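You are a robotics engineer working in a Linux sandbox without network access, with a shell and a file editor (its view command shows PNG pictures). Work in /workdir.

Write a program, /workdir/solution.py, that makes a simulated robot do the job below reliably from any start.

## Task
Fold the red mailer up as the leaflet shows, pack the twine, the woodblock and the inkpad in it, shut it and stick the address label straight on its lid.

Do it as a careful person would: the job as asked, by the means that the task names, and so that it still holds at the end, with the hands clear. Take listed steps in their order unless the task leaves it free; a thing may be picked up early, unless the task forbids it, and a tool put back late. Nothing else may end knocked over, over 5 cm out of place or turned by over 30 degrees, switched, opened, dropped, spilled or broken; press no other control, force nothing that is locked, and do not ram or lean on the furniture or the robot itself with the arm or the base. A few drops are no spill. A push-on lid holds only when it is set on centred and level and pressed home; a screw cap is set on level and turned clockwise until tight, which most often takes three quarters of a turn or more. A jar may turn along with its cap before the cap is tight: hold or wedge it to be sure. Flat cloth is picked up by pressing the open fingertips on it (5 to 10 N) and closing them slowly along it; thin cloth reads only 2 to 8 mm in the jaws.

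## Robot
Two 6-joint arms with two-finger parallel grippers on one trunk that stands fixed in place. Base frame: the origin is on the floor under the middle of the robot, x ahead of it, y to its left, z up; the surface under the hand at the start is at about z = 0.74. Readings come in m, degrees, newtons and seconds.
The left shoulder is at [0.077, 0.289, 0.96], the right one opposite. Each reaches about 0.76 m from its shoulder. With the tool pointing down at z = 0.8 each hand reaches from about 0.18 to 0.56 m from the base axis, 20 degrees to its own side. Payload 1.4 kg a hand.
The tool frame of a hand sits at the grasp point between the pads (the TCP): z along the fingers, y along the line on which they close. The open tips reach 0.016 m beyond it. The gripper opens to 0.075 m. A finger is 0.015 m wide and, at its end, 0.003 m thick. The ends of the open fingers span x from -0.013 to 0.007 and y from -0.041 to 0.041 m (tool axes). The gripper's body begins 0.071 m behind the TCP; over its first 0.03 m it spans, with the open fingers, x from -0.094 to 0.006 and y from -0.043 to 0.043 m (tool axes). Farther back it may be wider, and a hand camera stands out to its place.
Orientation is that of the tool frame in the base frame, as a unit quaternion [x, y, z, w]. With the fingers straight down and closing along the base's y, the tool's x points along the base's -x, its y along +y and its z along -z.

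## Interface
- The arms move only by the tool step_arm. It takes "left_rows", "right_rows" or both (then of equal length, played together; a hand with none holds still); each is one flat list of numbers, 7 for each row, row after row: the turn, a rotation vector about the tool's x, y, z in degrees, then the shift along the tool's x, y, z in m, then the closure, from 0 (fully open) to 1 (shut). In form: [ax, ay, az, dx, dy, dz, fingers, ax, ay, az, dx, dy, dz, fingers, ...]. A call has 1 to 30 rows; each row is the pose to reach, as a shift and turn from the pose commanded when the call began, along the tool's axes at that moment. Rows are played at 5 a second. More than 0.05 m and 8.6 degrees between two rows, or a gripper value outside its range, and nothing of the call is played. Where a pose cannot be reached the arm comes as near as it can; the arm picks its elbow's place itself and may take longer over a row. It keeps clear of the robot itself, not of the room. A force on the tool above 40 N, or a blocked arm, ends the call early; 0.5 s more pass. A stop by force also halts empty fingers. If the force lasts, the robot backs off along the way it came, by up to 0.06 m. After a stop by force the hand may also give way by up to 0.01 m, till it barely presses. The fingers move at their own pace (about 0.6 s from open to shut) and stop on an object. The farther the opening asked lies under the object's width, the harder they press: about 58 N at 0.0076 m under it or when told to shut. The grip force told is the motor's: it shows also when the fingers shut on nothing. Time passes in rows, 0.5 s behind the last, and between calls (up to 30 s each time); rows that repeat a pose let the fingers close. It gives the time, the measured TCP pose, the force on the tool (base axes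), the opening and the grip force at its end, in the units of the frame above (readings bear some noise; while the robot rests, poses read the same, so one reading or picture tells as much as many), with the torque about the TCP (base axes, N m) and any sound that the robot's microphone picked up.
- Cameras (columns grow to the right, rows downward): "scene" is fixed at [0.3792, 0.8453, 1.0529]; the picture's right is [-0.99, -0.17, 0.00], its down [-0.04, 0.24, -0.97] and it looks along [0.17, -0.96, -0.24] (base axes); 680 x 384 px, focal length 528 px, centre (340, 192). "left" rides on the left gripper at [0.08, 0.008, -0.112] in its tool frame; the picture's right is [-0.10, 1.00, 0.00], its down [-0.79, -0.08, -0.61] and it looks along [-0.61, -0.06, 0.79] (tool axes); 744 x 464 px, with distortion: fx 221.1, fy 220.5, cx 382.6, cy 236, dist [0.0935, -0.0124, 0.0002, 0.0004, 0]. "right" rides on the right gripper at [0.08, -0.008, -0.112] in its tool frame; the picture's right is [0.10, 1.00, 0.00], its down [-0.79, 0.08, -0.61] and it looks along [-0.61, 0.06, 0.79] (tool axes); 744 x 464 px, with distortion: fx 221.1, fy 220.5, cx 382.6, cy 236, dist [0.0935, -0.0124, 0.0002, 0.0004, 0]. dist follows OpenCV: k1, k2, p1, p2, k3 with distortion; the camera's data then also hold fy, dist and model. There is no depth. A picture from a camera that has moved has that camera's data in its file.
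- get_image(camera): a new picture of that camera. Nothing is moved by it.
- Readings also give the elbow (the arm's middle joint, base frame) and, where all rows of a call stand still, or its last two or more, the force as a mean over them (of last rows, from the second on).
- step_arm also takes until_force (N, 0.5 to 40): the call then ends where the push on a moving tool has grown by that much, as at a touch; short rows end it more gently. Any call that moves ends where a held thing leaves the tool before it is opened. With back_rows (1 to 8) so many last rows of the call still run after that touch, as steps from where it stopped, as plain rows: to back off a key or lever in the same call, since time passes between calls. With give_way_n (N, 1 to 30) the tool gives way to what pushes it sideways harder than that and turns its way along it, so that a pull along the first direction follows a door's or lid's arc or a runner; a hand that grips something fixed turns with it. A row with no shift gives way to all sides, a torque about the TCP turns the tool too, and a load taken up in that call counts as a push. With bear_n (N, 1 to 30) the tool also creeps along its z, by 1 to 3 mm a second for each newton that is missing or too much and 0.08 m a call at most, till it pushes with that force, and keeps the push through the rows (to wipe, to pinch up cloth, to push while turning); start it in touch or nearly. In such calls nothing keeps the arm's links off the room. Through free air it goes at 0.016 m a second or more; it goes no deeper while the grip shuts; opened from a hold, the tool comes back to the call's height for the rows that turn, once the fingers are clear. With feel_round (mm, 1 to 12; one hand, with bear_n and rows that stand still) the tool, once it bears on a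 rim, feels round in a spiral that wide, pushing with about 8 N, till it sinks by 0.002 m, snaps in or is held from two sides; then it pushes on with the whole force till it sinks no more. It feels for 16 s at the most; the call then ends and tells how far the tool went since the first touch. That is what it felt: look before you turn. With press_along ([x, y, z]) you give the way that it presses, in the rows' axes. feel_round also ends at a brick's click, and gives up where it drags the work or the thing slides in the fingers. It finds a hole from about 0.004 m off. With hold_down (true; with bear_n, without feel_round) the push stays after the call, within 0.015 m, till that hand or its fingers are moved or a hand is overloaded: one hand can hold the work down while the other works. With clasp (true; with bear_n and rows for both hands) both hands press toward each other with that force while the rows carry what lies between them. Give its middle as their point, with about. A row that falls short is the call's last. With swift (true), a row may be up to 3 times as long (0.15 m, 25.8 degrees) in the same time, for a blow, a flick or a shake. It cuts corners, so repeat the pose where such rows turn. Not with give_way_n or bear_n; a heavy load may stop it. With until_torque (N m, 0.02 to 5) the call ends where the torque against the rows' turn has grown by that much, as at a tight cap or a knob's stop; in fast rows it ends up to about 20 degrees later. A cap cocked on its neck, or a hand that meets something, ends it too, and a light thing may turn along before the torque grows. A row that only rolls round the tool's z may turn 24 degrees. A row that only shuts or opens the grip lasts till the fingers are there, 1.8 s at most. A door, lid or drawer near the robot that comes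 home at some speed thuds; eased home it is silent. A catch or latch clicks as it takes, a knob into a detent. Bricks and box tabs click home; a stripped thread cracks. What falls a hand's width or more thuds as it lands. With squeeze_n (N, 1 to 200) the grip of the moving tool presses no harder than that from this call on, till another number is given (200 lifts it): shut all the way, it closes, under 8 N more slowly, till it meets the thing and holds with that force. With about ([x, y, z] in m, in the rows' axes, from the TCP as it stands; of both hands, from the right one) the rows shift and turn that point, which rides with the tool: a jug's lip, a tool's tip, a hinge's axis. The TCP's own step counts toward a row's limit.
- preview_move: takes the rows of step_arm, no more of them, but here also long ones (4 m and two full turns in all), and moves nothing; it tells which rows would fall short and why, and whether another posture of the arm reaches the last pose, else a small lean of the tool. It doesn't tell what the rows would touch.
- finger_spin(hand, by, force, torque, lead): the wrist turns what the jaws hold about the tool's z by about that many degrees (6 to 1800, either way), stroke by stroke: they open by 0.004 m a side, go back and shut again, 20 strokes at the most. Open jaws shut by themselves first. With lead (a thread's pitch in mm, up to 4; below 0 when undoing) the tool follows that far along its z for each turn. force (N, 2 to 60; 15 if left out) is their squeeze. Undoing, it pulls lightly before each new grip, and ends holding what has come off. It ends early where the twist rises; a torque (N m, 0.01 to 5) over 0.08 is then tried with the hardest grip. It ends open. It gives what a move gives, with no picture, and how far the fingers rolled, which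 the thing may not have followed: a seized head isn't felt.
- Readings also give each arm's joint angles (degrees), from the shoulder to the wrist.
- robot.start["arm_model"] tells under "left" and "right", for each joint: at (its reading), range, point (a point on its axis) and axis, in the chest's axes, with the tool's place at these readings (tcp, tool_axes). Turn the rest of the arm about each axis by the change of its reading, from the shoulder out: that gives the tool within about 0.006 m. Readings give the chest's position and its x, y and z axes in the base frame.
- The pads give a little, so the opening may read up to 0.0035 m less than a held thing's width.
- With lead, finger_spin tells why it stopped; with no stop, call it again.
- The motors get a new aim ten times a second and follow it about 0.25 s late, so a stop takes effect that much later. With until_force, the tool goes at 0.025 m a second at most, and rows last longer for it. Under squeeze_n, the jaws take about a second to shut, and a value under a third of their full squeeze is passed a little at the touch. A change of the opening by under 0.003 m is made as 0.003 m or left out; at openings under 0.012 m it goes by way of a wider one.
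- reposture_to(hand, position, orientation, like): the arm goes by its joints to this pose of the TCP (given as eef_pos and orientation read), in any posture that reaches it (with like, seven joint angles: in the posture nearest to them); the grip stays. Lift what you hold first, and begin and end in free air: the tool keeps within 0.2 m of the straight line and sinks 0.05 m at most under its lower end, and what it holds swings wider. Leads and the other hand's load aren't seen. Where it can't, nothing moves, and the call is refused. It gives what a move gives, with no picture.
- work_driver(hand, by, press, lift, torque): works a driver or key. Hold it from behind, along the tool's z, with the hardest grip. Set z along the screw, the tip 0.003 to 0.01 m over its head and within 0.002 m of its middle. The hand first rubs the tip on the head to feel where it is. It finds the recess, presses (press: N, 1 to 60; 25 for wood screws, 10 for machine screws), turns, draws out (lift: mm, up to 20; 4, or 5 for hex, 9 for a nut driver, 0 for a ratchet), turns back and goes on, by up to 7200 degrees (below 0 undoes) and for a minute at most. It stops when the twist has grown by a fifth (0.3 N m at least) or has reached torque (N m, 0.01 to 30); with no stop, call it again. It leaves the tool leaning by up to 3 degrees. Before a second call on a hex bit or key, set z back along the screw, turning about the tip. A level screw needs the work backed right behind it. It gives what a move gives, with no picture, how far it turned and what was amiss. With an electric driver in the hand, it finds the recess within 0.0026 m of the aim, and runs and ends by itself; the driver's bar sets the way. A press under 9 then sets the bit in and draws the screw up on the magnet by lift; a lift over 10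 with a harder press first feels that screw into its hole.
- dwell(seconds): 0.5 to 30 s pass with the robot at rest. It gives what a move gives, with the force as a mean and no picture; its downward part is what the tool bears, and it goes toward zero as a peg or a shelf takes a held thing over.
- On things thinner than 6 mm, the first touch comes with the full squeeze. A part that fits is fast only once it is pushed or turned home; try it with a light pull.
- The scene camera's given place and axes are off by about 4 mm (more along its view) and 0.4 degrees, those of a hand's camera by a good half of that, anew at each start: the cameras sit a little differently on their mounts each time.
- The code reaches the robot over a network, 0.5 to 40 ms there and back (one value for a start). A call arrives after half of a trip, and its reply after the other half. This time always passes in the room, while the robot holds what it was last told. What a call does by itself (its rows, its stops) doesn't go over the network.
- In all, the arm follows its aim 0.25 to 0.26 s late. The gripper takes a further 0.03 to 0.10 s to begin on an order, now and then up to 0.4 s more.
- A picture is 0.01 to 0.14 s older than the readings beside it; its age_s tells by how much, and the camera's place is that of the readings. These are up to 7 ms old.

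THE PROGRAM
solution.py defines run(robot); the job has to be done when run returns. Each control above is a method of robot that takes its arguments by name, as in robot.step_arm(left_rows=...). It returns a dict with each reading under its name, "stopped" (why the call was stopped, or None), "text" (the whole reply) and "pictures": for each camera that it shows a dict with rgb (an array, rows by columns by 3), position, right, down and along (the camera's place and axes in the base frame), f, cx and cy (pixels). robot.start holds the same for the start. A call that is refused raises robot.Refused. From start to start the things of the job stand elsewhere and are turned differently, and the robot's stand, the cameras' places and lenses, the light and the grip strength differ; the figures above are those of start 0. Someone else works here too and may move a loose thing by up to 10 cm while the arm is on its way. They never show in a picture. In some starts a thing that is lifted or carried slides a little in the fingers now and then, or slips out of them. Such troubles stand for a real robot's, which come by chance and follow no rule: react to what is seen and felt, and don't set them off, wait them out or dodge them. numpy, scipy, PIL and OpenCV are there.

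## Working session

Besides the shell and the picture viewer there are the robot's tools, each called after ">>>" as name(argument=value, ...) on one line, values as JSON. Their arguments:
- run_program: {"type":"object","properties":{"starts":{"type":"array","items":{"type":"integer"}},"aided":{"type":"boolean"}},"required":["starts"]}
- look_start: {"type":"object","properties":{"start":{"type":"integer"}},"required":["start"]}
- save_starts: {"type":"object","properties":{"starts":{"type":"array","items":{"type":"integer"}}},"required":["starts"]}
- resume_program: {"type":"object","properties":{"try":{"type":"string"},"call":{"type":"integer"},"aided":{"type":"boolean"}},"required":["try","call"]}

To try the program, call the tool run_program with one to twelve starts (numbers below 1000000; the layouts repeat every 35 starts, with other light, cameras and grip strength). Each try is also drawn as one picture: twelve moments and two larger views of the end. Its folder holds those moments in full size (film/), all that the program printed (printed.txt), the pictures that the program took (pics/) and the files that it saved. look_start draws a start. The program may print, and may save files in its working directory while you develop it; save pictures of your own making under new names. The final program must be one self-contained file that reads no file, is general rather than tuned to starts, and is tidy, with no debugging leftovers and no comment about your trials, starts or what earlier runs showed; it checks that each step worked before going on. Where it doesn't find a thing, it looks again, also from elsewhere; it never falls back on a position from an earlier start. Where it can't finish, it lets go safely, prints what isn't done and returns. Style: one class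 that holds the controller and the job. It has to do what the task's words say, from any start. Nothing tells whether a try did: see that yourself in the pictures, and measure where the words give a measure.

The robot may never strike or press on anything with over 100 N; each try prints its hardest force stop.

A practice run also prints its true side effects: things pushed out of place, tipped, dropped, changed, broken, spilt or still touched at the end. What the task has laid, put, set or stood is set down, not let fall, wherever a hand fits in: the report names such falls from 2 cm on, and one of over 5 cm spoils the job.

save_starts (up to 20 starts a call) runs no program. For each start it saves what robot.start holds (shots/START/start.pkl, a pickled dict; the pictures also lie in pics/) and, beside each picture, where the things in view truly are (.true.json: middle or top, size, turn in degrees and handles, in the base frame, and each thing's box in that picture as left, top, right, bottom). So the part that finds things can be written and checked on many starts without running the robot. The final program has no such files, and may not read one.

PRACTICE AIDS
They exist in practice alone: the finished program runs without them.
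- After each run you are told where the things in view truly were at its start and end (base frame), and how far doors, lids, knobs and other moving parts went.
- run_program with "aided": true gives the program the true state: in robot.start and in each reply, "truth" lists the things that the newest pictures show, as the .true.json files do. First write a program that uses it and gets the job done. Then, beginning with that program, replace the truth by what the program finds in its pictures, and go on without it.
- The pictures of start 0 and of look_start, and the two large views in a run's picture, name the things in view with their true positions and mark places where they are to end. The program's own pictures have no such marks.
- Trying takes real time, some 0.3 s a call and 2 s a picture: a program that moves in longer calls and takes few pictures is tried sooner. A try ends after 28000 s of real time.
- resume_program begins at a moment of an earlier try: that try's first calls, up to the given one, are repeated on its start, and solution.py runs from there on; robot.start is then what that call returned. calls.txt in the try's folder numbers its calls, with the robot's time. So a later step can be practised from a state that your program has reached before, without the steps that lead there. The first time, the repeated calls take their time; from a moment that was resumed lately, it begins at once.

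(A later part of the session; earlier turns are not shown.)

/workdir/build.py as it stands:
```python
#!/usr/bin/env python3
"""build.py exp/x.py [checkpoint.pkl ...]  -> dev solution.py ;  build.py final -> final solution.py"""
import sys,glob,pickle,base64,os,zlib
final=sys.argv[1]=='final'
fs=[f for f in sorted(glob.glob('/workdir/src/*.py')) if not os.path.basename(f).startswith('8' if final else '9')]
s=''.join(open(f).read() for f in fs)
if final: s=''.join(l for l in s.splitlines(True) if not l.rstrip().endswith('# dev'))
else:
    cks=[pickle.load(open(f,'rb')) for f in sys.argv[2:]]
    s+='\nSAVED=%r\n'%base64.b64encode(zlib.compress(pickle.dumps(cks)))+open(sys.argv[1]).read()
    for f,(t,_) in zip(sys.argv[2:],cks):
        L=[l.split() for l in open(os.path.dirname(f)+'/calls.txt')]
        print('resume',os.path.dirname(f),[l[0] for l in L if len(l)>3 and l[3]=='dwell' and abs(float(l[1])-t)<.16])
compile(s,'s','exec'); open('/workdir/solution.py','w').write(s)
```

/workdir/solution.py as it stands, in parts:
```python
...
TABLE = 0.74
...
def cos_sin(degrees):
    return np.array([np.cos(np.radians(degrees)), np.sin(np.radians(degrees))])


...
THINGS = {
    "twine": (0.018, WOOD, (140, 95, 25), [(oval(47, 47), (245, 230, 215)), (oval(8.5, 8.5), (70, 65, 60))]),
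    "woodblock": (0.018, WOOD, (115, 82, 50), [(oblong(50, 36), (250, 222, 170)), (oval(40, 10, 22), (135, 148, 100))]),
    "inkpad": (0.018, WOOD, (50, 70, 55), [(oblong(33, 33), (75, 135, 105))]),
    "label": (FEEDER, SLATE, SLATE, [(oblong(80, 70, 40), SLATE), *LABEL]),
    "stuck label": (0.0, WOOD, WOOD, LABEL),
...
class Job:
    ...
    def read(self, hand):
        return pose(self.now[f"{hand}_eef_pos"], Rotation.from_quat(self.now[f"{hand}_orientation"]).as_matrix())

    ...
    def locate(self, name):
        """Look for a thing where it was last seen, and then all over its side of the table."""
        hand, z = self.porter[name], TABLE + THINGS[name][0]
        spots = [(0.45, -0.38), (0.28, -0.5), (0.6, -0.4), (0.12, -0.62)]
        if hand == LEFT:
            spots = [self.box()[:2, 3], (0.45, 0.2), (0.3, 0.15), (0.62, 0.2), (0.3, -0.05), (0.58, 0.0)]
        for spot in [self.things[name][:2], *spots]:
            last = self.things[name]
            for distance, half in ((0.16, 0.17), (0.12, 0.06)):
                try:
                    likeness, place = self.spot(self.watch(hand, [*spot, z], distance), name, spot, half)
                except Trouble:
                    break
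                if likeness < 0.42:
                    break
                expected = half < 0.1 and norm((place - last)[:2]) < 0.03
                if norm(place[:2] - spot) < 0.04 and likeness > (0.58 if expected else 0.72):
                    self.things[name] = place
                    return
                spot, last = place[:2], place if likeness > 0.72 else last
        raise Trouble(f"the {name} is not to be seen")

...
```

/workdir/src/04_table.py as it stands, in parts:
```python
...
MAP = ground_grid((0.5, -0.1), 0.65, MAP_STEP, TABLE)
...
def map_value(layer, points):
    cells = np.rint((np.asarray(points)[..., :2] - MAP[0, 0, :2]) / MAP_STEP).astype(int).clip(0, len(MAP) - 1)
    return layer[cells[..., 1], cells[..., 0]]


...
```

View /tmp/o.jpg

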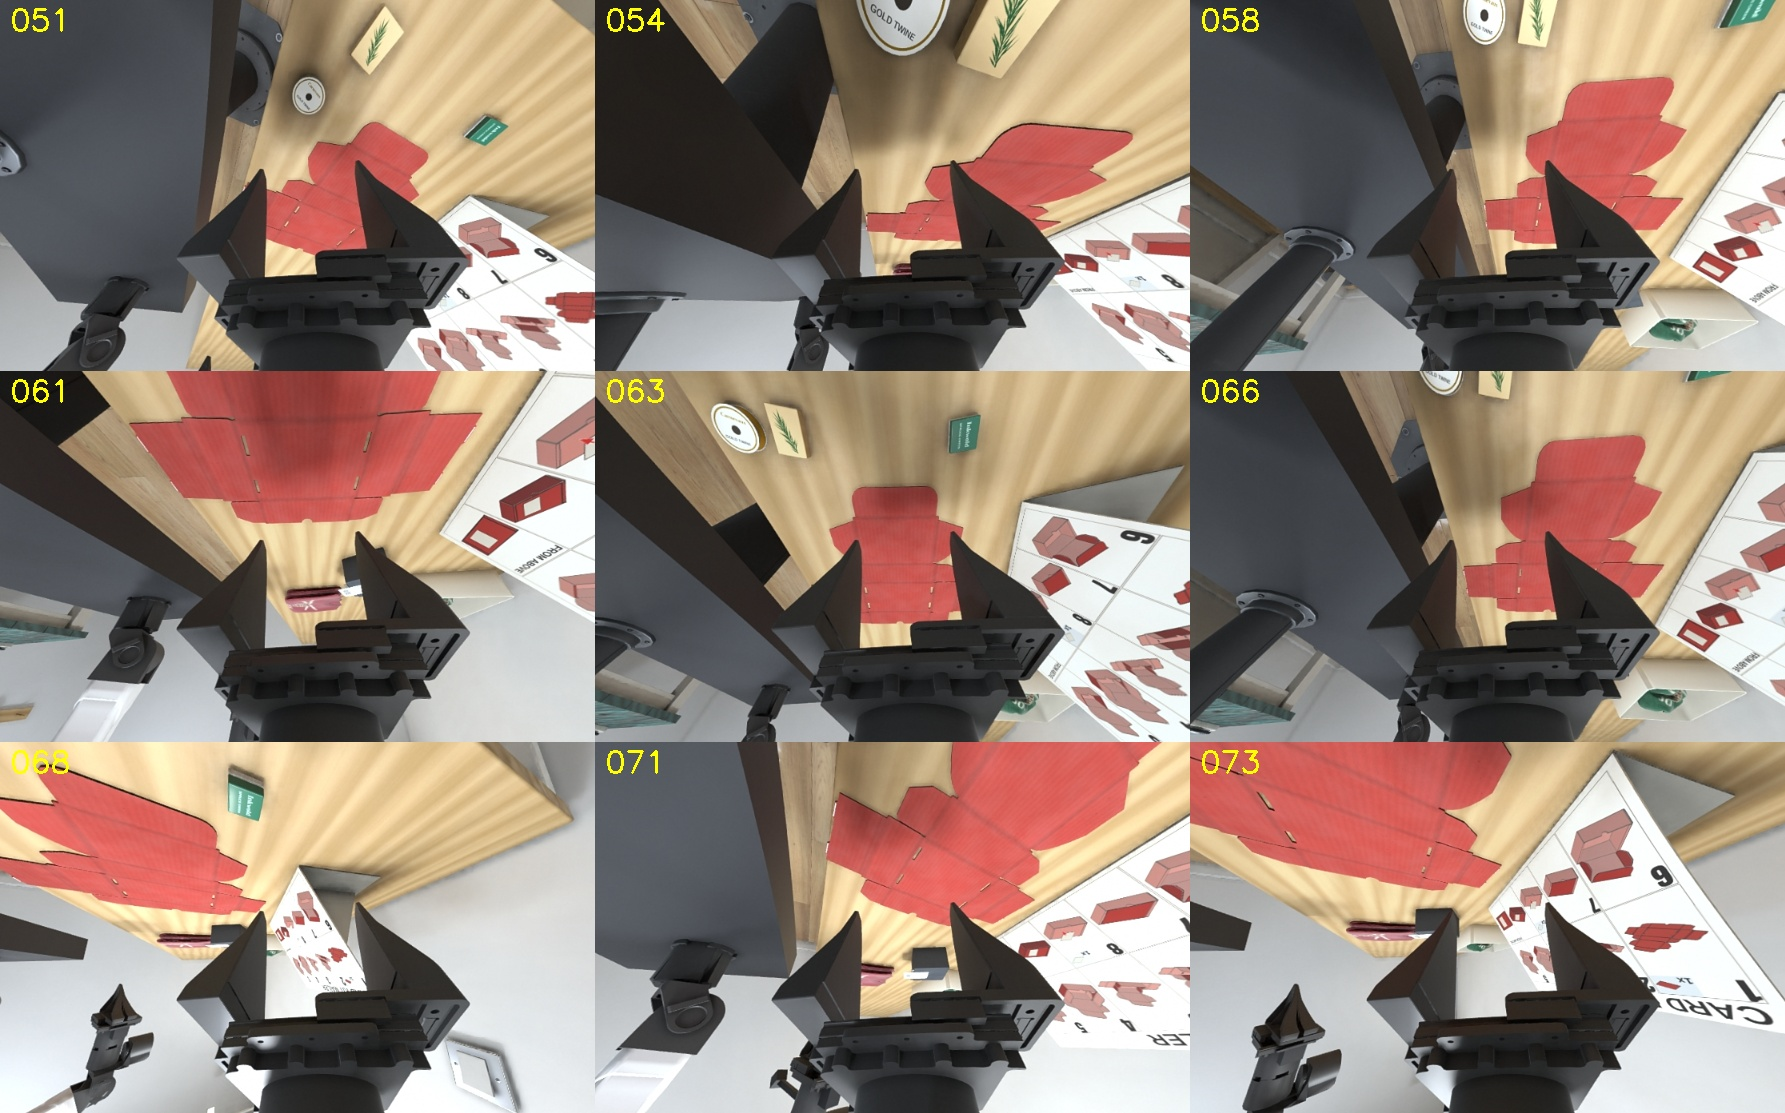

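```bash
cd /workdir && cat src/10_core*
```

```text
class Job:
    """The controller of both arms, its estimate of them and of the mailer, and the steps of the job."""

    def __init__(self, robot):
        self.robot = robot
        self.now = robot.start
        self.cmd = {hand: self.read(hand) for hand in HANDS}
        self.gap = dict.fromkeys(HANDS, OPEN)
        self.mirror = 1
        self.things, self.sites = {}, {}
        self.porter = {**dict.fromkeys(GOODS, LEFT), "label": RIGHT}
        self.seated, self.clicks = False, 0
        self.map = dict.fromkeys(("edge", "low", "tall"), np.ones(MAP.shape[:2]))
        self.balance = {}
        self.x = np.r_[ARM_USUAL, ARM_USUAL, np.zeros(12 + len(CREASES))]
        self.cov = np.diag(np.r_[ARM_SPREAD, ARM_SPREAD, [0.4] * 3, [4, 4, 8], [0.1] * (6 + len(CREASES))] ** 2)

    # ------------------------------------------------------------------ moving

    def take(self, reply):
        """Keep a reply's readings, and count the clicks of tabs that go home."""
        self.now = reply
        self.clicks += reply["text"].count("click")

    def read(self, hand):
        return pose(self.now[f"{hand}_eef_pos"], Rotation.from_quat(self.now[f"{hand}_orientation"]).as_matrix())

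    def real(self, hand, reading):
        """The fingertips' real pose for a tool pose as the motors have it."""
        return true_tool(hand, self.x[PART[hand]], arm_angles(hand, reading)[0]) @ pose(TIP)

    def as_read(self, hand, tip):
        """The tool pose that the motors must have for the fingertips to be at a real pose."""
        reading = tip @ pose(-TIP)
        for _ in range(3):
            q = arm_angles(hand, reading)[0]
            reading = tip @ pose(-TIP) @ inv(true_tool(hand, self.x[PART[hand]], q)) @ arm_chain(hand, q)[2]
        return reading

    def tip(self, hand):
        return self.real(hand, self.read(hand))

    def aim(self, hand):
        return self.real(hand, self.cmd[hand])

    def pushing(self, hand, tip, force, point=None):
        """Where to aim the fingertips so that the soft joints leave them at a pose, pushing with a force."""
        q = arm_angles(hand, self.as_read(hand, tip))[0]
        points, axes, _ = arm_chain(hand, q)
        torques = (axes * np.cross((tip[:3, 3] if point is None else point) - points, force)).sum(1)
        return self.real(hand, arm_chain(hand, q + torques / STIFFNESS)[2])

    def ahead(self, hand, tip):
        """Where to aim the fingertips so that they get to a pose if they trail their aim as they do now."""
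        lag = self.aim(hand)[:3, 3] - self.tip(hand)[:3, 3]
        return pose(lag * min(1.0, 0.022 / (norm(lag) + 1e-9))) @ tip

    def margin(self, hand, tip):
        return arm_angles(hand, self.as_read(hand, tip))[1]

    def legs(self, hand, stations, speed):
        """For stations (fingertip poses, or pairs of pose and gap), the motor pose, the gap and the rows needed."""
        legs, last, gap = [], self.cmd[hand], self.gap[hand]
        for station in stations:
            tip, gap = station if isinstance(station, tuple) else (station, gap)
            goal = last if tip is None else within_reach(hand, self.as_read(hand, tip))
            step, last = inv(last) @ goal, goal
            legs.append((goal, gap, int(max(norm(step[:3, 3]) * 5 / speed, norm(turn_of(step)) / 8.3)) + 1))
        return legs

    def rows_to(self, hand, legs):
        rows = [(self.cmd[hand], self.gap[hand])]
        for goal, new_gap, count in legs:
            last, gap = rows[-1]
            rows += [(blend(last, goal, t), gap + t * (new_gap - gap)) for t in np.arange(1, count + 1) / count]
        return rows[1:]

    def play(self, paths, speed=0.24, carrying=False, in_step=False):
        """Move hands through their stations together. Returns whether all of it was played."""
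        legs = {hand: self.legs(hand, stations, speed) for hand, stations in paths.items()}
        if in_step:
            legs = {hand: [(*own[:2], max(own[2], other[2])) for own, other in zip(legs[hand], legs[OTHER[hand]])]
                    for hand in HANDS}
        rows = {hand: self.rows_to(hand, own) for hand, own in legs.items()}
        length = max(map(len, rows.values()))
        rows = {hand: own + own[-1:] * (length - len(own)) for hand, own in rows.items()}
        for first in range(0, length, 30):
            flat, begin = {}, dict(self.cmd)
            for hand, own in rows.items():
                steps = [(inv(begin[hand]) @ T, gap) for T, gap in own[first:first + 30]]
                flat[f"{hand}_rows"] = [float(v) for D, gap in steps
                                        for v in (*turn_of(D), *D[:3, 3], np.clip(1 - gap / OPEN, 0, 1))]
                self.cmd[hand], self.gap[hand] = own[first:first + 30][-1]
            self.take(self.robot.step_arm(**flat))
            if self.now["stopped"] or "out of reach" in self.now["text"]:
                row = re.search(r"row (\d+)(.*left the tool|: the arm can't|: joint)", self.now["text"])
                self.reset_aims()
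                played = first + int(row[1]) - ("tool" in row[2]) if row else length
                if carrying or played >= length:
                    return False
                # Card that gives way between the fingers, or a row that falls short, is no reason to stop.
                rest = {hand: rows[hand][played:] if hand in rows else [(begin[hand], self.gap[hand])]
                        for hand in HANDS}
                return self.play({hand: [(self.real(hand, T), gap) for T, gap in rest[hand]] for hand in HANDS})
        return True

    def reset_aims(self):
        """After a stop, aim each arm at where it has come to rest, so that its aim is known again."""
        for hand in HANDS:
            self.cmd[hand] = self.read(hand)
            point, turn, like = (list(self.now[f"{hand}_{key}"]) for key in ("eef_pos", "orientation", "joint angles"))
            with suppress(self.robot.Refused):
                self.take(self.robot.reposture_to(hand=hand, position=point, orientation=turn, like=like))

    def move(self, hand, *stations, **options):
        return self.play({hand: stations}, **options)

    def fingers(self, hand, gap):
        self.move(hand, (None, gap), None, None)

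    def wait(self, seconds):
        self.take(self.robot.dwell(seconds=seconds))

    def settle(self, hand, tip):
        """Make up for what the joints fall short of a pose in free air."""
        for _ in range(3):
            miss = inv(self.tip(hand)) @ tip
            near = norm(miss[:3, 3]) < 0.0025 and norm(turn_of(miss)) < 1.5
            if near or not self.move(hand, self.aim(hand) @ blend(np.eye(4), miss, 0.8)):
                break

    def room_gaps(self, balls):
        """For each fixed obstacle, its distance from each ball."""
        gaps = {"trunk": block_gap(balls, *TRUNK),
                "tall": map_value(self.map["tall"], balls) - balls[..., 3] + 0.3 * (balls[..., 2] - TABLE)}
        if "label" in self.things:
            gaps["feeder"] = block_gap(balls, *feeder_block(self.things["label"]))
        return gaps

    def gaps(self, hand, balls):
        """For each obstacle, its distance from each of an arm's balls."""
        other = OTHER[hand]
        gaps = self.room_gaps(balls)
        gaps.update({name: block_gap(balls, placed(self.things[name]), [*THINGS[name][3][0][0].max(0), 0.018])
                     for name in GOODS if name in self.things})
        gaps.update({name: panel_gap(balls, name, T) for name, T in panel_frames(self.box(), self.angles()).items()})
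        gaps["arm"] = ball_gap(balls, arm_balls(other, self.tip(other), self.gap[other]))
        gaps["table"] = balls[..., 2] - balls[..., 3] - TABLE
        return gaps

    def clearance(self, hand, tips, gap, but=(), load=(-0.03, 0.0)):
        """For each pose, the arm's least distance from an obstacle. load: how far ahead a held ball is, its radius."""
        balls = np.array([[*arm_balls(hand, tip, gap), [*apply(tip, [0, 0, load[0]]), load[1]]] for tip in tips])
        return np.min([gaps for name, gaps in self.gaps(hand, balls).items() if name not in but], axis=0).min(1)

    def ease(self, hand, tips, gap, but=()):
        """How much room each of some poses leaves, to obstacles and (2 mm for a degree) to the joints' limits."""
        return np.minimum(self.clearance(hand, tips, gap, but), [0.002 * self.margin(hand, tip) for tip in tips])

    def route(self, hand, goal, gap, berth=0.025, **options):
        """Fingertip poses along a short way to a goal that keeps clear of all that is known."""
        def tips_at(postures):
            return np.array([true_tool(hand, self.x[PART[hand]], q) @ pose(TIP) for q in postures])

        def trace(*knots):
            tips = tips_at(a + t * (b - a) for a, b in zip(knots, knots[1:])
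                           for t in np.linspace(0, 1, int(np.abs((b - a) * JOINT_LEVER).sum() / 2) + 2)[1:])
            needed = np.min([np.minimum(c + 6 * berth * norm(tips[:, :3, 3] - T[:3, 3], axis=1), berth)
                             for c, T in zip(at_ends, ends)], axis=0)
            return tips if (self.clearance(hand, tips, gap, **options) > needed - 0.003).all() else None

        first, last = (arm_angles(hand, within_reach(hand, self.as_read(hand, T)))[0] for T in (self.aim(hand), goal))
        ends = tips_at((first, last))
        at_ends = self.clearance(hand, ends, gap, **options)
        rng, ways = np.random.default_rng(0), [[first, last]]
        for spread in np.linspace(0.03, 1, 700):
            shares = np.sort(rng.uniform(-0.2, 1.2, rng.integers(1, 3))).clip(0, 1)
            vias = [first + t * (last - first) + spread * rng.normal([0, -20, 0, 0, 0, 0], 25) for t in shares]
            ways.append([first, *np.clip(vias, Q_LOW + [9, 9, 30, 9, 9, 9], Q_HIGH - 9), last])
        for knots in sorted(ways, key=lambda way: norm(np.diff(way, axis=0) * JOINT_LEVER, axis=1).sum()):
            vias = tips_at(knots[1:-1])
            if not len(vias) or self.clearance(hand, vias, gap, **options).min() > min(*at_ends, berth):
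                tips = trace(*knots)
                if tips is not None:
                    return [*tips[1:-1:2], goal]
        raise Trouble(f"there is no free way for the {hand} hand")

    def go(self, hand, goal, gap=0.0):
        """Travel through free air; if held up, give everything a wider berth."""
        for berth in (0.025, 0.055, 0.035, 0.01):
            with suppress(Trouble):
                if self.move(hand, *[(tip, gap) for tip in self.route(hand, goal, max(gap, self.gap[hand]), berth)]):
                    return
            self.note('go failed', berth)  # dev
        raise Trouble(f"there is no free way for the {hand} hand")

    def park(self, *hands):
        """Take hands out of the way, to where their cameras overlook the table, or later the box."""
        for hand in hands:
            side = SIDE[hand]
            out = np.clip(side * self.box()[1, 3] - 0.05, 0, 0.09)
            x, y, lean = (0.33, 0.3, 45) if self.seated else (0.29, 0.34, 15)
            self.go(hand, pose([x - out / 2, side * (y + out), 0.94], hand_axes(-55 * side, lean)))

    def let_go(self, hand, gap, back=0.05):
        """Stop pushing, open the fingers and draw them straight back."""
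        self.move(hand, (self.tip(hand), gap), None, self.tip(hand) @ pose([0, 0, -back]), speed=0.12)

    def lift(self, *hands, height=0.025):
        self.play({hand: [raised(self.tip(hand), height)] for hand in hands})

    def press(self, hand, tip, force=18.0):
        """Set the shut fingertips on the card and bear down on it."""
        self.go(hand, raised(tip, 0.012))
        self.settle(hand, raised(tip, 0.012))
        self.move(hand, raised(tip, -0.002), None, self.pushing(hand, tip, -force * UP), speed=0.05)

    # ------------------------------------------------------------------ seeing

    def view(self, camera, picture=None):
        """A picture with its colours balanced on the table's wood, and the camera's estimated pose."""
        picture = picture or self.robot.get_image(camera=camera)["pictures"][camera]
        if camera not in self.balance:
            view = make_view(picture, 1)
            rgb = sample(view["rgb"], project(view, ground_grid((0.48, -0.05), 0.25, 0.01, TABLE)))
            ratio = WOOD / np.median(np.r_[rgb[is_wood(rgb) & (rgb[..., 0] < 250)], [WOOD]], axis=0)
            self.balance[camera] = ratio / ratio[0]
        view = make_view(picture, self.balance[camera])
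        view.update(camera=camera, given=view["pose"], slack=np.full(6, 0.01), robot=robot_mask(view["rgb"]))
        if camera in HANDS:
            view["q"] = arm_angles(camera, self.read(camera))[0]
            view["lag"] = arm_angles(camera, self.cmd[camera])[0] - view["q"]
            view["slack"] = SLACK + 0.1 * np.abs(view["lag"])
        view["pose"] = self.camera_pose(view, self.x)
        view["straight"] = straighten(view)
        return view

    @staticmethod
    def camera_pose(view, x):
        e = x[PART[view["camera"]]]
        if view["camera"] == "scene":
            return view["given"] @ pose(e[3:] / 1000, turned(e[:3]))
        mount = camera_mount(view["camera"]) @ pose(e[9:12] / 1000, turned(e[6:9]))
        return true_tool(view["camera"], e, view["q"] - FLEX * view["lag"]) @ mount

    def box(self, x=None):
        """The mailer's frame: the middle of its base, halfway through the card."""
        e = (self.x if x is None else x)[PART["box"]]
        return pose(e[3:] / 1000, turned([e[0], e[1], 0]) @ rot("z", e[2]))

    def angles(self, x=None):
        return dict(zip(CREASES, (self.x if x is None else x)[56:]))

    def forget(self, index, spread, value=None):
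        self.cov[index, :] = self.cov[:, index] = 0
        self.cov[index, index] = spread ** 2
        if value is not None:
            self.x[index] = value

    def expect(self, crease, angle, spread):
        self.forget(CREASE_AT[crease], spread, angle)

    def box_moved(self, mm, degrees, place=None):
        """Widen the doubt about where the mailer lies, around a new place (x, y, yaw) if one is given."""
        if place is not None:
            self.x[PART["box"]] = 0, 0, place[2], 1000 * place[0], 1000 * place[1], 1000 * (TABLE + CARD / 2)
        for index, spread in zip(range(50, 56), (0.05, 0.05, degrees, mm, mm, 0.1)):
            self.forget(index, spread)

    def find_edges(self, view, frames, reach):
        """Match the model's outline with the picture. Gives samples, their room points, found pixels, normals."""
        eye = view["pose"][:3, 3]
        T = np.array([frames[name] for name in EDGE_PANEL])
        middle = np.einsum("nij,nj->ni", T[:, :3, :3], EDGE_POINT) + T[:, :3, 3]
        out, face = np.einsum("nij,nj->ni", T[:, :3, :3], EDGE_NORMAL), T[:, :3, 2]
        along = np.cross(face, out)
        aside = unit(np.cross(along, middle - eye))
        aside *= np.sign((aside * out).sum(1))[:, None]
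        facing = np.sign(((eye - middle) * face).sum(1))
        points = middle + face * CARD / 2 * np.where(EDGE_CUT, facing, np.sign((aside * face).sum(1)))[:, None]
        pixel = norm(points - eye, axis=1) / view["focal"][0]
        beside = points + aside * pixel[:, None] * np.array([-1.5, 1.5, 3.5])[:, None, None]
        hits, depths = first_hit(frames, eye, beside)
        cut_shows = EDGE_CUT & (-facing * (aside * face).sum(1) * CARD > pixel) & (depths[1] > 0.97)
        inner_faces = np.array([apply(inv(frame), eye)[2] > 0 for frame in frames.values()] + [False])
        deeper = (facing < 0) & inner_faces[hits[2]]
        clear = (hits[0] == EDGE_INDEX) & ((hits[1:] < 0).all(0) | cut_shows | deeper | EDGE_CUT & (hits == 0).all(0))
        at = project(view, points)
        tangent = unit(project(view, points + 0.001 * along) - at)
        normal = np.c_[tangent[:, 1], -tangent[:, 0]]
        normal *= np.sign(((project(view, points + 0.001 * aside) - at) * normal).sum(1))[:, None]
        steps = np.arange(-reach - 2, reach + 2.01, 0.5)
        across = at[:, None] + steps[:, None] * normal[:, None]
        strip = sample(view["rgb"], across)
        level = strip[..., 0] - np.where(deeper, 2.4, 1.25)[:, None] * strip[..., 1]
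        ends = is_card(strip)[:, :-8] & (level[:, 7:-1] < 0.62 * level[:, :-8]) & (strip[:, 8:, 0] > 0)
        before, fall, after = (level[:, k:k - 8] - level[:, k + 2:k - 6] for k in (2, 3, 4))
        peaks = ends & (fall > 5) & (fall >= before) & (fall > after) & (sample(view["robot"], across)[:, 8:] == 0)
        best = np.arange(len(at)), (peaks * fall / (1 + (steps[4:-4] / reach) ** 2)).argmax(1)
        good = clear & peaks[best]
        shift = steps[best[1] + 4] + 0.25 * (after - before)[best] / np.maximum((2 * fall - before - after)[best], 1e-6)
        return np.flatnonzero(good), points[good], (at + shift[:, None] * normal)[good], normal[good]

    def edge_equations(self, view, x, reach):
        """Misses of the model's outline in a picture (pixels), and how they change with the estimate."""
        view["pose"] = camera = self.camera_pose(view, x)
        frames = panel_frames(self.box(x), self.angles(x))
        found, points, pixels, normals = self.find_edges(view, frames, reach)
        at = project(view, points)
        slope = np.stack([((project(view, points + 1e-4 * d) - at) * normals).sum(1) / 1e-4 for d in np.eye(3)], 1)
        J = np.zeros((len(found), len(x)))
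        part = PART[view["camera"]]
        for k in range(part.start, part.stop):
            nudged = self.camera_pose(view, x + 0.01 * (np.arange(len(x)) == k))
            J[:, k] = ((apply(camera @ inv(nudged), points) - points) * slope).sum(1) / 0.01
        J[:, 50:53] = np.radians(np.cross(points - frames["base"][:3, 3], slope))
        J[:, 53:56] = slope / 1000
        for name in CREASES:
            _, hinge, axis, _ = PANELS[name]
            carried = np.isin(EDGE_PANEL[found], [n for n in CREASES if name in lineage(n)])
            swing = np.cross(frames[name][:3, :3] @ axis, points - apply(frames[name], hinge))
            J[:, CREASE_AT[name]] = carried * np.radians((swing * slope).sum(1))
        trust = np.where(EDGE_CUT[found], 1.0, 0.5)
        return np.nan_to_num(((pixels - at) * normals).sum(1) * trust), np.nan_to_num(J * trust[:, None])

    def fit(self, views, reach=12):
        """Update the estimate with pictures of the mailer. Returns how many edge points agree with it.

        Each picture has six more unknowns of its own, for how the arm's joints give at that moment."""
        size, parts = len(self.x), [PART[view["camera"]].start + np.arange(6) for view in views]
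        prior = np.linalg.inv(block_diag(self.cov, *(np.diag(view["slack"] ** 2) for view in views)))
        known = np.r_[self.x, np.zeros(6 * len(views))]
        mixes = np.array([np.eye(size, len(known))] * len(views))
        for i, part in enumerate(parts):
            mixes[i, part, size + 6 * i + np.arange(6)] = 1
        x = known.copy()
        for span in [r for r in (32, 32, 20, 12, 12, 7, 4, 3, 3) if r <= reach]:
            equations = [self.edge_equations(view, mix @ x, span) for view, mix in zip(views, mixes)]
            misses = np.concatenate([miss for miss, _ in equations])
            J = np.concatenate([slopes @ mix for (_, slopes), mix in zip(equations, mixes)])
            weights = 1 / (max(0.6, span / 5) ** 2 + misses ** 2) / 4
            information = prior + J.T @ (weights[:, None] * J)
            x += np.linalg.solve(information, J.T @ (weights * misses) + prior @ (known - x))
        self.x, self.cov = x[:size], np.linalg.inv(information)[:size, :size]
        self.fitted = x[size:], misses  # dev
        for view, mix in zip(views, mixes):
            view["pose"] = self.camera_pose(view, mix @ x)
        return int((np.abs(misses) < 1).sum())

    def likeness(self, views, x):
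        frames = panel_frames(self.box(x), self.angles(x))
        return sum(overlap(view, frames) for view in views)

    def climb(self, views, x, ranges, rounds):
        """Search some entries of an estimate (index: lowest and highest value) for the silhouette that fits best."""
        rng, index = np.random.default_rng(0), list(ranges)
        low, high = np.reshape(list(ranges.values()), (-1, 2)).T
        best = self.likeness(views, x)
        for size in np.geomspace(0.5, 0.015, rounds * len(index)):
            trial = x.copy()
            step = size * (high - low) * rng.normal(size=len(index)) * rng.random(len(index)) ** 2
            trial[index] = np.clip(x[index] + step, low, high)
            score = self.likeness(views, trial)
            if score > best + 3:
                x, best = trial, score
        return x, best

    def look(self, *cameras, scan=()):
        """Take pictures and update the estimate: first by the silhouette, which finds a mailer that was moved and
        the creases to scan (name, lowest and highest angle), then by the edges."""
        views = [self.view(camera) for camera in cameras or HANDS]
        steady = [view for view in views if view["slack"].max() < 0.45] or views
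        creases = {CREASE_AT[crease]: limits for crease, *limits in scan}
        x, best = self.climb(steady, self.x, creases, 60)
        shifts = {index: (x[index] - far, x[index] + far) for index, far in ((52, 35), (53, 110), (54, 110))}
        moved, score = self.climb(steady, x, {**creases, **shifts}, 150)
        self.gain = score - best  # dev
        if 10 < np.abs(moved - x)[52:55] @ [3, 1, 1] < (score - best - 100) / 12:
            x = moved
            self.box_moved(4, 2, place_of(self.box(x)))
        for crease in set(CREASES) - set(self.flat_panels()):
            self.cov[CREASE_AT[crease], CREASE_AT[crease]] += 1 if abs(self.angles()[crease]) < 5 else 9
        for crease, _, _ in scan:
            self.expect(crease, x[CREASE_AT[crease]], 4)
        self.fit(views)
        return views

    def at(self, point, heading=0.0, lean=0.0, tilt=0.0, frame=None):
        """A fingertip pose from mailer coordinates in mm, mirrored left to right if the work is."""
        if self.mirror < 0:
            heading, tilt = 180 - heading, -tilt
        frame = self.box() if frame is None else frame
        return frame @ pose(np.multiply(point, [self.mirror, 1, 1]) / 1000, hand_axes(heading, lean, tilt))

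    def lid(self, angle=None):
        """The lid's frame, now or at an angle: the middle of its crease, z along the lid, y out of its outer face."""
        angles = self.angles() if angle is None else {"back": 90, "lid": angle}
        return panel_frames(self.box(), angles)["lid"] @ pose([0, 0.114, 0], rot("x", -90))

    def way(self, vector):
        """A direction or force from mailer axes, mirrored likewise."""
        return self.box()[:3, :3] @ np.multiply(vector, [self.mirror, 1, 1])
```

```bash
cd /workdir && cat src/27_site* && cat tools/ed.py && cat tools/from.sh tools/brief.sh
```

```text
    # ------------------------------------------------------------------ laying the blank ready

    def card_room(self, box, outline, shifts=np.zeros((1, 3))):
        """How far an outline of the mailer stays from fixed things, at a pose and shifted from it."""
        rim = apply(box, outline) + shifts[:, None]
        feeder = block_gap(np.concatenate([rim, 0 * rim[..., :1]], -1), *feeder_block(self.things["label"]))
        return np.minimum(feeder, map_value(self.map["low"], rim)).min(1)

    def site_balls(self, place, poses):
        return np.array([arm_balls(hand, self.at(*station, placed(place)), 0.02)
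                         for hand in HANDS for station in poses[hand]])

    def choose_site(self, usual, poses, outline, supports):
        """The place near the usual one that leaves the hands room for some poses and the mailer on the table."""
        best = -np.inf, None
        shifts = [np.array([x, y, yaw]) for x in np.arange(-0.12, 0.055, 0.01) for y in np.arange(-0.21, 0.22, 0.015)
                  for yaw in range(-35, 21, 5)]
        costs = [np.sqrt(norm(shift * [0.2, 0.08, 0.0006]) * 0.01) for shift in shifts]
        for cost, shift in sorted(zip(costs, map(tuple, shifts))):
            if 0.025 - cost < best[0]:
                break
            place = np.add(usual, shift)
            box = placed(place)
            room = min(0.025, self.card_room(box, outline)[0],
                       map_value(self.map["edge"], apply(box, np.c_[supports, np.zeros(len(supports))] / 1000)).min())
            if room - cost > best[0]:
                room = min(room, *(gaps.min() for gaps in self.room_gaps(self.site_balls(place, poses)).values()))
            if room - cost > best[0]:
                room = min(room, *(0.002 * self.margin(hand, self.at(*station, box))
                                   for hand in HANDS for station in poses[hand]))
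            if room - cost > best[0]:
                best = room - cost, place
        self.note('site', best[1] * [1000, 1000, 1], '%.3f' % best[0])  # dev
        return best[1]

    def plan_slide(self, goal):
        """Poses of the flat blank, in small steps to a place, that keep it on the table and off other things."""
        start = place_of(self.box())
        first, last = (apply(placed(place), HUB) for place in (start, goal))
        shifts, short = ground_grid((0, 0), 0.12, 0.015, 0).reshape(-1, 3), wrap(goal[2] - start[2])
        goods = np.array([placed(self.things[name])[:3, 3] for name in GOODS])
        plans = []
        for turn in [short] + [short - 360 * np.sign(short)] * int(abs(short) > 140):
            count = int(max(abs(turn) / 10, norm(last - first) / 0.03)) + 1
            path, merits, shift = [], [], np.zeros(3)
            for i in range(1, count + 1):
                hub = first + (last - first) * i / count
                box = placed([*hub[:2], start[2] + turn * i / count], TABLE + CARD / 2) @ pose(-HUB)
                room = np.min([self.card_room(box, FLAT, shifts), map_value(self.map["edge"], hub + shifts) - 0.06,
                               0.1 - np.abs(hub[0] + shifts[:, 0] - 0.42)], axis=0)
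                merit = (room.clip(None, 0.025)
                         + 0.15 * blank_gap(box, goods - shifts[:, None]).clip(-0.02, 0.045).sum(1)
                         - 0.03 * norm(shifts, axis=1) - 0.04 * norm(shifts - shift, axis=1)
                         - (norm(shifts, axis=1) > 0.04 * (count - i) + 1e-6))
                shift = shifts[merit.argmax()]
                path.append(pose(shift) @ box)
                merits.append(merit.max())
            plans.append((min(merits) + np.mean(merits) - 0.0001 * abs(turn), path))
        return max(plans, key=lambda plan: plan[0])[1]

    def slide(self, path, spots):
        """Bear on two spots of the mailer and slide it along as many of some poses as both hands can follow."""
        path = [self.box(), *path]

        def bearing(hand, point):
            out = (point - arm_base(hand))[:2]
            lean = np.interp(norm(out), (0.25, 0.34, 0.49, 0.6), (-3, 9, 11, 36))
            upright = hand_axes(-15 * SIDE[hand], 0, -8 * SIDE[hand])
            return pose(point, rot(np.cross([*unit(out), 0], UP), lean) @ upright)

        tracks = {hand: [] for hand in HANDS}
        for hand in HANDS:
            for spot in spots:
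                track = []
                for box in path[:8]:
                    tip = bearing(hand, apply(box, np.divide(spot, 1000)))
                    balls, out = arm_balls(hand, tip, 0), (tip[:3, 3] - arm_base(hand))[:2]
                    digs_in = track and norm(out) > 0.515 and unit(out) @ unit((tip - track[-1][0])[:2, 3] + 1e-6) > 0.3
                    if (digs_in or map_value(self.map["edge"], tip[:3, 3]) < 0.025 or self.margin(hand, tip) < 10
                            or min(gaps.min() for gaps in self.room_gaps(balls).values()) < 0.015):
                        break
                    track.append((tip, balls))
                tracks[hand].append(track)
        best = 0, None
        for left in tracks[LEFT]:
            for right in tracks[RIGHT]:
                pairs = []
                for (a, own), (b, other) in zip(left, right):
                    if a[1, 3] - b[1, 3] < 0.08 or ball_gap(own, other).min() < 0.035:
                        break
                    pairs.append((a, b))
                if len(pairs) > 1:
                    a, b = (tip[:3, 3] for tip in pairs[0])
                    merit = (len(pairs) - 1) * min(norm(a - b), 0.26) - 0.1 * abs(a[0] + b[0] - 0.8)
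                    best = max(best, (merit + 1, pairs), key=lambda entry: entry[0])
        if best[1] is None:
            raise Trouble("the hands cannot both reach the mailer")
        strokes = {}
        for hand, tips in zip(HANDS, zip(*best[1])):
            if ball_gap(arm_balls(hand, tips[0], 0), arm_balls(OTHER[hand], self.tip(OTHER[hand]), 0)).min() < 0.04:
                self.park(OTHER[hand])
            self.go(hand, raised(tips[0], 0.015))
            strokes[hand] = [raised(tips[0], -0.002), self.pushing(hand, tips[0], -9 * UP), None]
            strokes[hand] += [self.pushing(hand, b, 5 * unit(b[:3, 3] - a[:3, 3] + 1e-6) - 9 * UP)
                              for a, b in zip(tips, tips[1:])]
        self.play(strokes, speed=0.08, in_step=True)
        self.say('slid', hands=HANDS)  # dev
        self.lift(*HANDS, height=0.06)
        self.box_moved(10, 4, place_of(path[len(best[1]) - 1]))
        self.look_anew()

    def look_anew(self):
        """Look with all cameras; a blank that is still flat is sought all over the table."""
        if not self.seated:
            share, place = find_blank([self.view(camera) for camera in (*HANDS, "scene")])
            self.box_moved(8, 4, place if share > 0.5 else None)
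        self.look(*HANDS, "scene")

    def lies_at(self, place, slack=1.0):
        miss = place_of(self.box()) - place
        return np.hypot(*miss[:2]) < 0.012 * slack and abs(wrap(miss[2])) < 4 * slack

    def lay_ready(self):
        """Choose where to fold, clear the goods out of the way and slide the blank there."""
        self.sites = {name: self.choose_site(*site) for name, site in SITES.items()}
        boxes = [placed(place) for place in self.sites.values()]
        boxes = [blend(a, b, t) for a, b in zip(boxes, boxes[1:-1]) for t in np.linspace(0, 1, 7)]
        flaps = [norm((np.abs(apply(inv(box), MAP)[..., :2]) - [0.212, 0.06]).clip(0), axis=-1) for box in boxes]
        balls = np.concatenate([self.site_balls(self.sites[name], site[1]) for name, site in SITES.items()])
        low = [norm(MAP[..., :2] - (x, y), axis=-1) - r for x, y, z, r in balls.reshape(-1, 4) if z - r < TABLE + 0.026]
        room = np.min([blank_gap(box, MAP) for box in self.plan_slide(self.sites["walls"])] + flaps + low, axis=0)
        for name in sorted(GOODS, key=lambda name: map_value(room, self.things[name])):
            if map_value(room, self.things[name]) < 0.036:
                free = np.minimum(room, blank_gap(self.box(), MAP))
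                if self.handy_spot(name, free, [LEFT])[1] < min(0.025, self.handy_spot(name, free, [RIGHT])[1]):
                    self.porter[name] = RIGHT
                self.set_aside(name, free)
        self.park(*HANDS)
        self.look_anew()
        for attempt in range(14):
            if self.lies_at(self.sites["walls"], max(1, attempt / 7)):
                return
            self.slide(self.plan_slide(self.sites["walls"]), BLANK_SPOTS)
        raise Trouble("the blank would not slide into place")
def sub(p,*pairs):
    p='/workdir/src/'+p+'.py'; s=open(p).read()
    for a,b in pairs:
        assert a in s,(p,a); s=s.replace(a,b)
    open(p,'w').write(s)
def span(p,a,b,new):
    p='/workdir/src/'+p+'.py'; s=open(p).read(); i=s.index(a); k=s.index(b,i) if b else len(s)
    open(p,'w').write(s[:i]+new+s[k:])
#!/bin/bash
# from.sh stage [run glob] : logs from a stage on
cd /workdir; N=${2:-$(ls -d runs/* | sort | tail -1 | cut -c6-8)*}
for R in runs/$N; do echo "## $R"; if grep -q "===== $1 " $R/log.txt; then sed -n "/===== $1 /,\$p" $R/log.txt; else tail -n 14 $R/log.txt; fi | sed 's/  */ /g; s/\[ /[/g; s/<[a-z_<]*//' | cut -c1-260; done
#!/bin/bash
cd /workdir; N=${1:-$(ls -d runs/* | sort | tail -1 | cut -c6-8)}
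for R in runs/$N*; do echo "## $R strokes $(grep -c stroked $R/log.txt) presses $(grep -c holding $R/log.txt)"; grep -E "!!|lost|drag grip|go failed|shoved" $R/log.txt | grep -v "heard: click" | sed 's/  */ /g' | cut -c1-130; grep EXC $R/log.txt | cut -c1-330; tail -n 2 $R/log.txt | sed 's/  */ /g; s/[LR]\([fb]e\|outer\) \(89\|90\) //g'| tr -d '\n' | cut -c1-260; echo; done
```

```bash
cd /workdir && grep -n "def map_value" -A8 src/04_table.py && grep -n "def cos_sin" -A4 src/*.py && python3 - <<'E'
import sys; sys.path.insert(0,'tools'); from ed import *
sub('20_survey',
('''        """Look for a thing where it was last seen, and then all over its side of the table."""
        hand, z = self.porter[name], TABLE + THINGS[name][0]
''','''        """Look for a thing where it was last seen, then around there, and then all over its side of the table."""
        hand, z = self.porter[name], TABLE + THINGS[name][0]
        around = [spot for spot in self.things[name][:2] + 0.09 * cos_sin(np.arange(0, 360, 90)).T
                  if map_value(self.map["edge"], spot) > 0]
'''),
('''        for spot in [self.things[name][:2], *spots]:
''','''        for spot in [self.things[name][:2], *around, *spots]:
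'''))
E
python3 build.py final && python3 - <<'E'
import sys,json,cv2,numpy as np
sys.path.insert(0,'/workdir')
import solution as S
print(S.cos_sin(np.arange(0,360,90)).T.round(2))
print(S.map_value(np.ones(S.MAP.shape[:2]),np.array([.25,.3])))
print(open('/workdir/runs/101_start403/pics/063_left.json').read()[:600])
E
```

```text
12:def map_value(layer, points):
13-    cells = np.rint((np.asarray(points)[..., :2] - MAP[0, 0, :2]) / MAP_STEP).astype(int).clip(0, len(MAP) - 1)
14-    return layer[cells[..., 1], cells[..., 0]]
15-
16-
17-def map_table(views, inside, known):
18-    """Maps of how far each spot is from the table's edge, from anything lying on it, and from anything tall.
19-
20-    inside: points that are surely on the table; known: cells under things that are kept track of elsewhere."""
src/00_head.py:65:def cos_sin(degrees):
src/00_head.py-66-    return np.array([np.cos(np.radians(degrees)), np.sin(np.radians(degrees))])
src/00_head.py-67-
src/00_head.py-68-
src/00_head.py-69-def turn_of(R):
[[ 1.  0.]
 [ 0.  1.]
 [-1.  0.]
 [-0. -1.]]
1.0
{"position": [0.4608, 0.26, 1.0422], "right": [0.9947, -0.0986, -0.0288], "down": [-0.0573, -0.7657, 0.6407], "along": [-0.0852, -0.6356, -0.7673], "f": 221.1, "cx": 382.6, "cy": 236.0, "fy": 220.5, "dist": [0.0935, -0.0124, 0.0002, 0.0004, 0], "model": "radial", "age_s": 0.027}
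```

```bash
cd /workdir && diff solution.py bak/final_100.py
```

```text
1086c1086
<         """Look for a thing where it was last seen, then around there, and then all over its side of the table."""
---
>         """Look for a thing where it was last seen, and then all over its side of the table."""
1088,1089d1087
<         around = [spot for spot in self.things[name][:2] + 0.09 * cos_sin(np.arange(0, 360, 90)).T
<                   if map_value(self.map["edge"], spot) > 0]
1093c1091
<         for spot in [self.things[name][:2], *around, *spots]:
---
>         for spot in [self.things[name][:2], *spots]:
```

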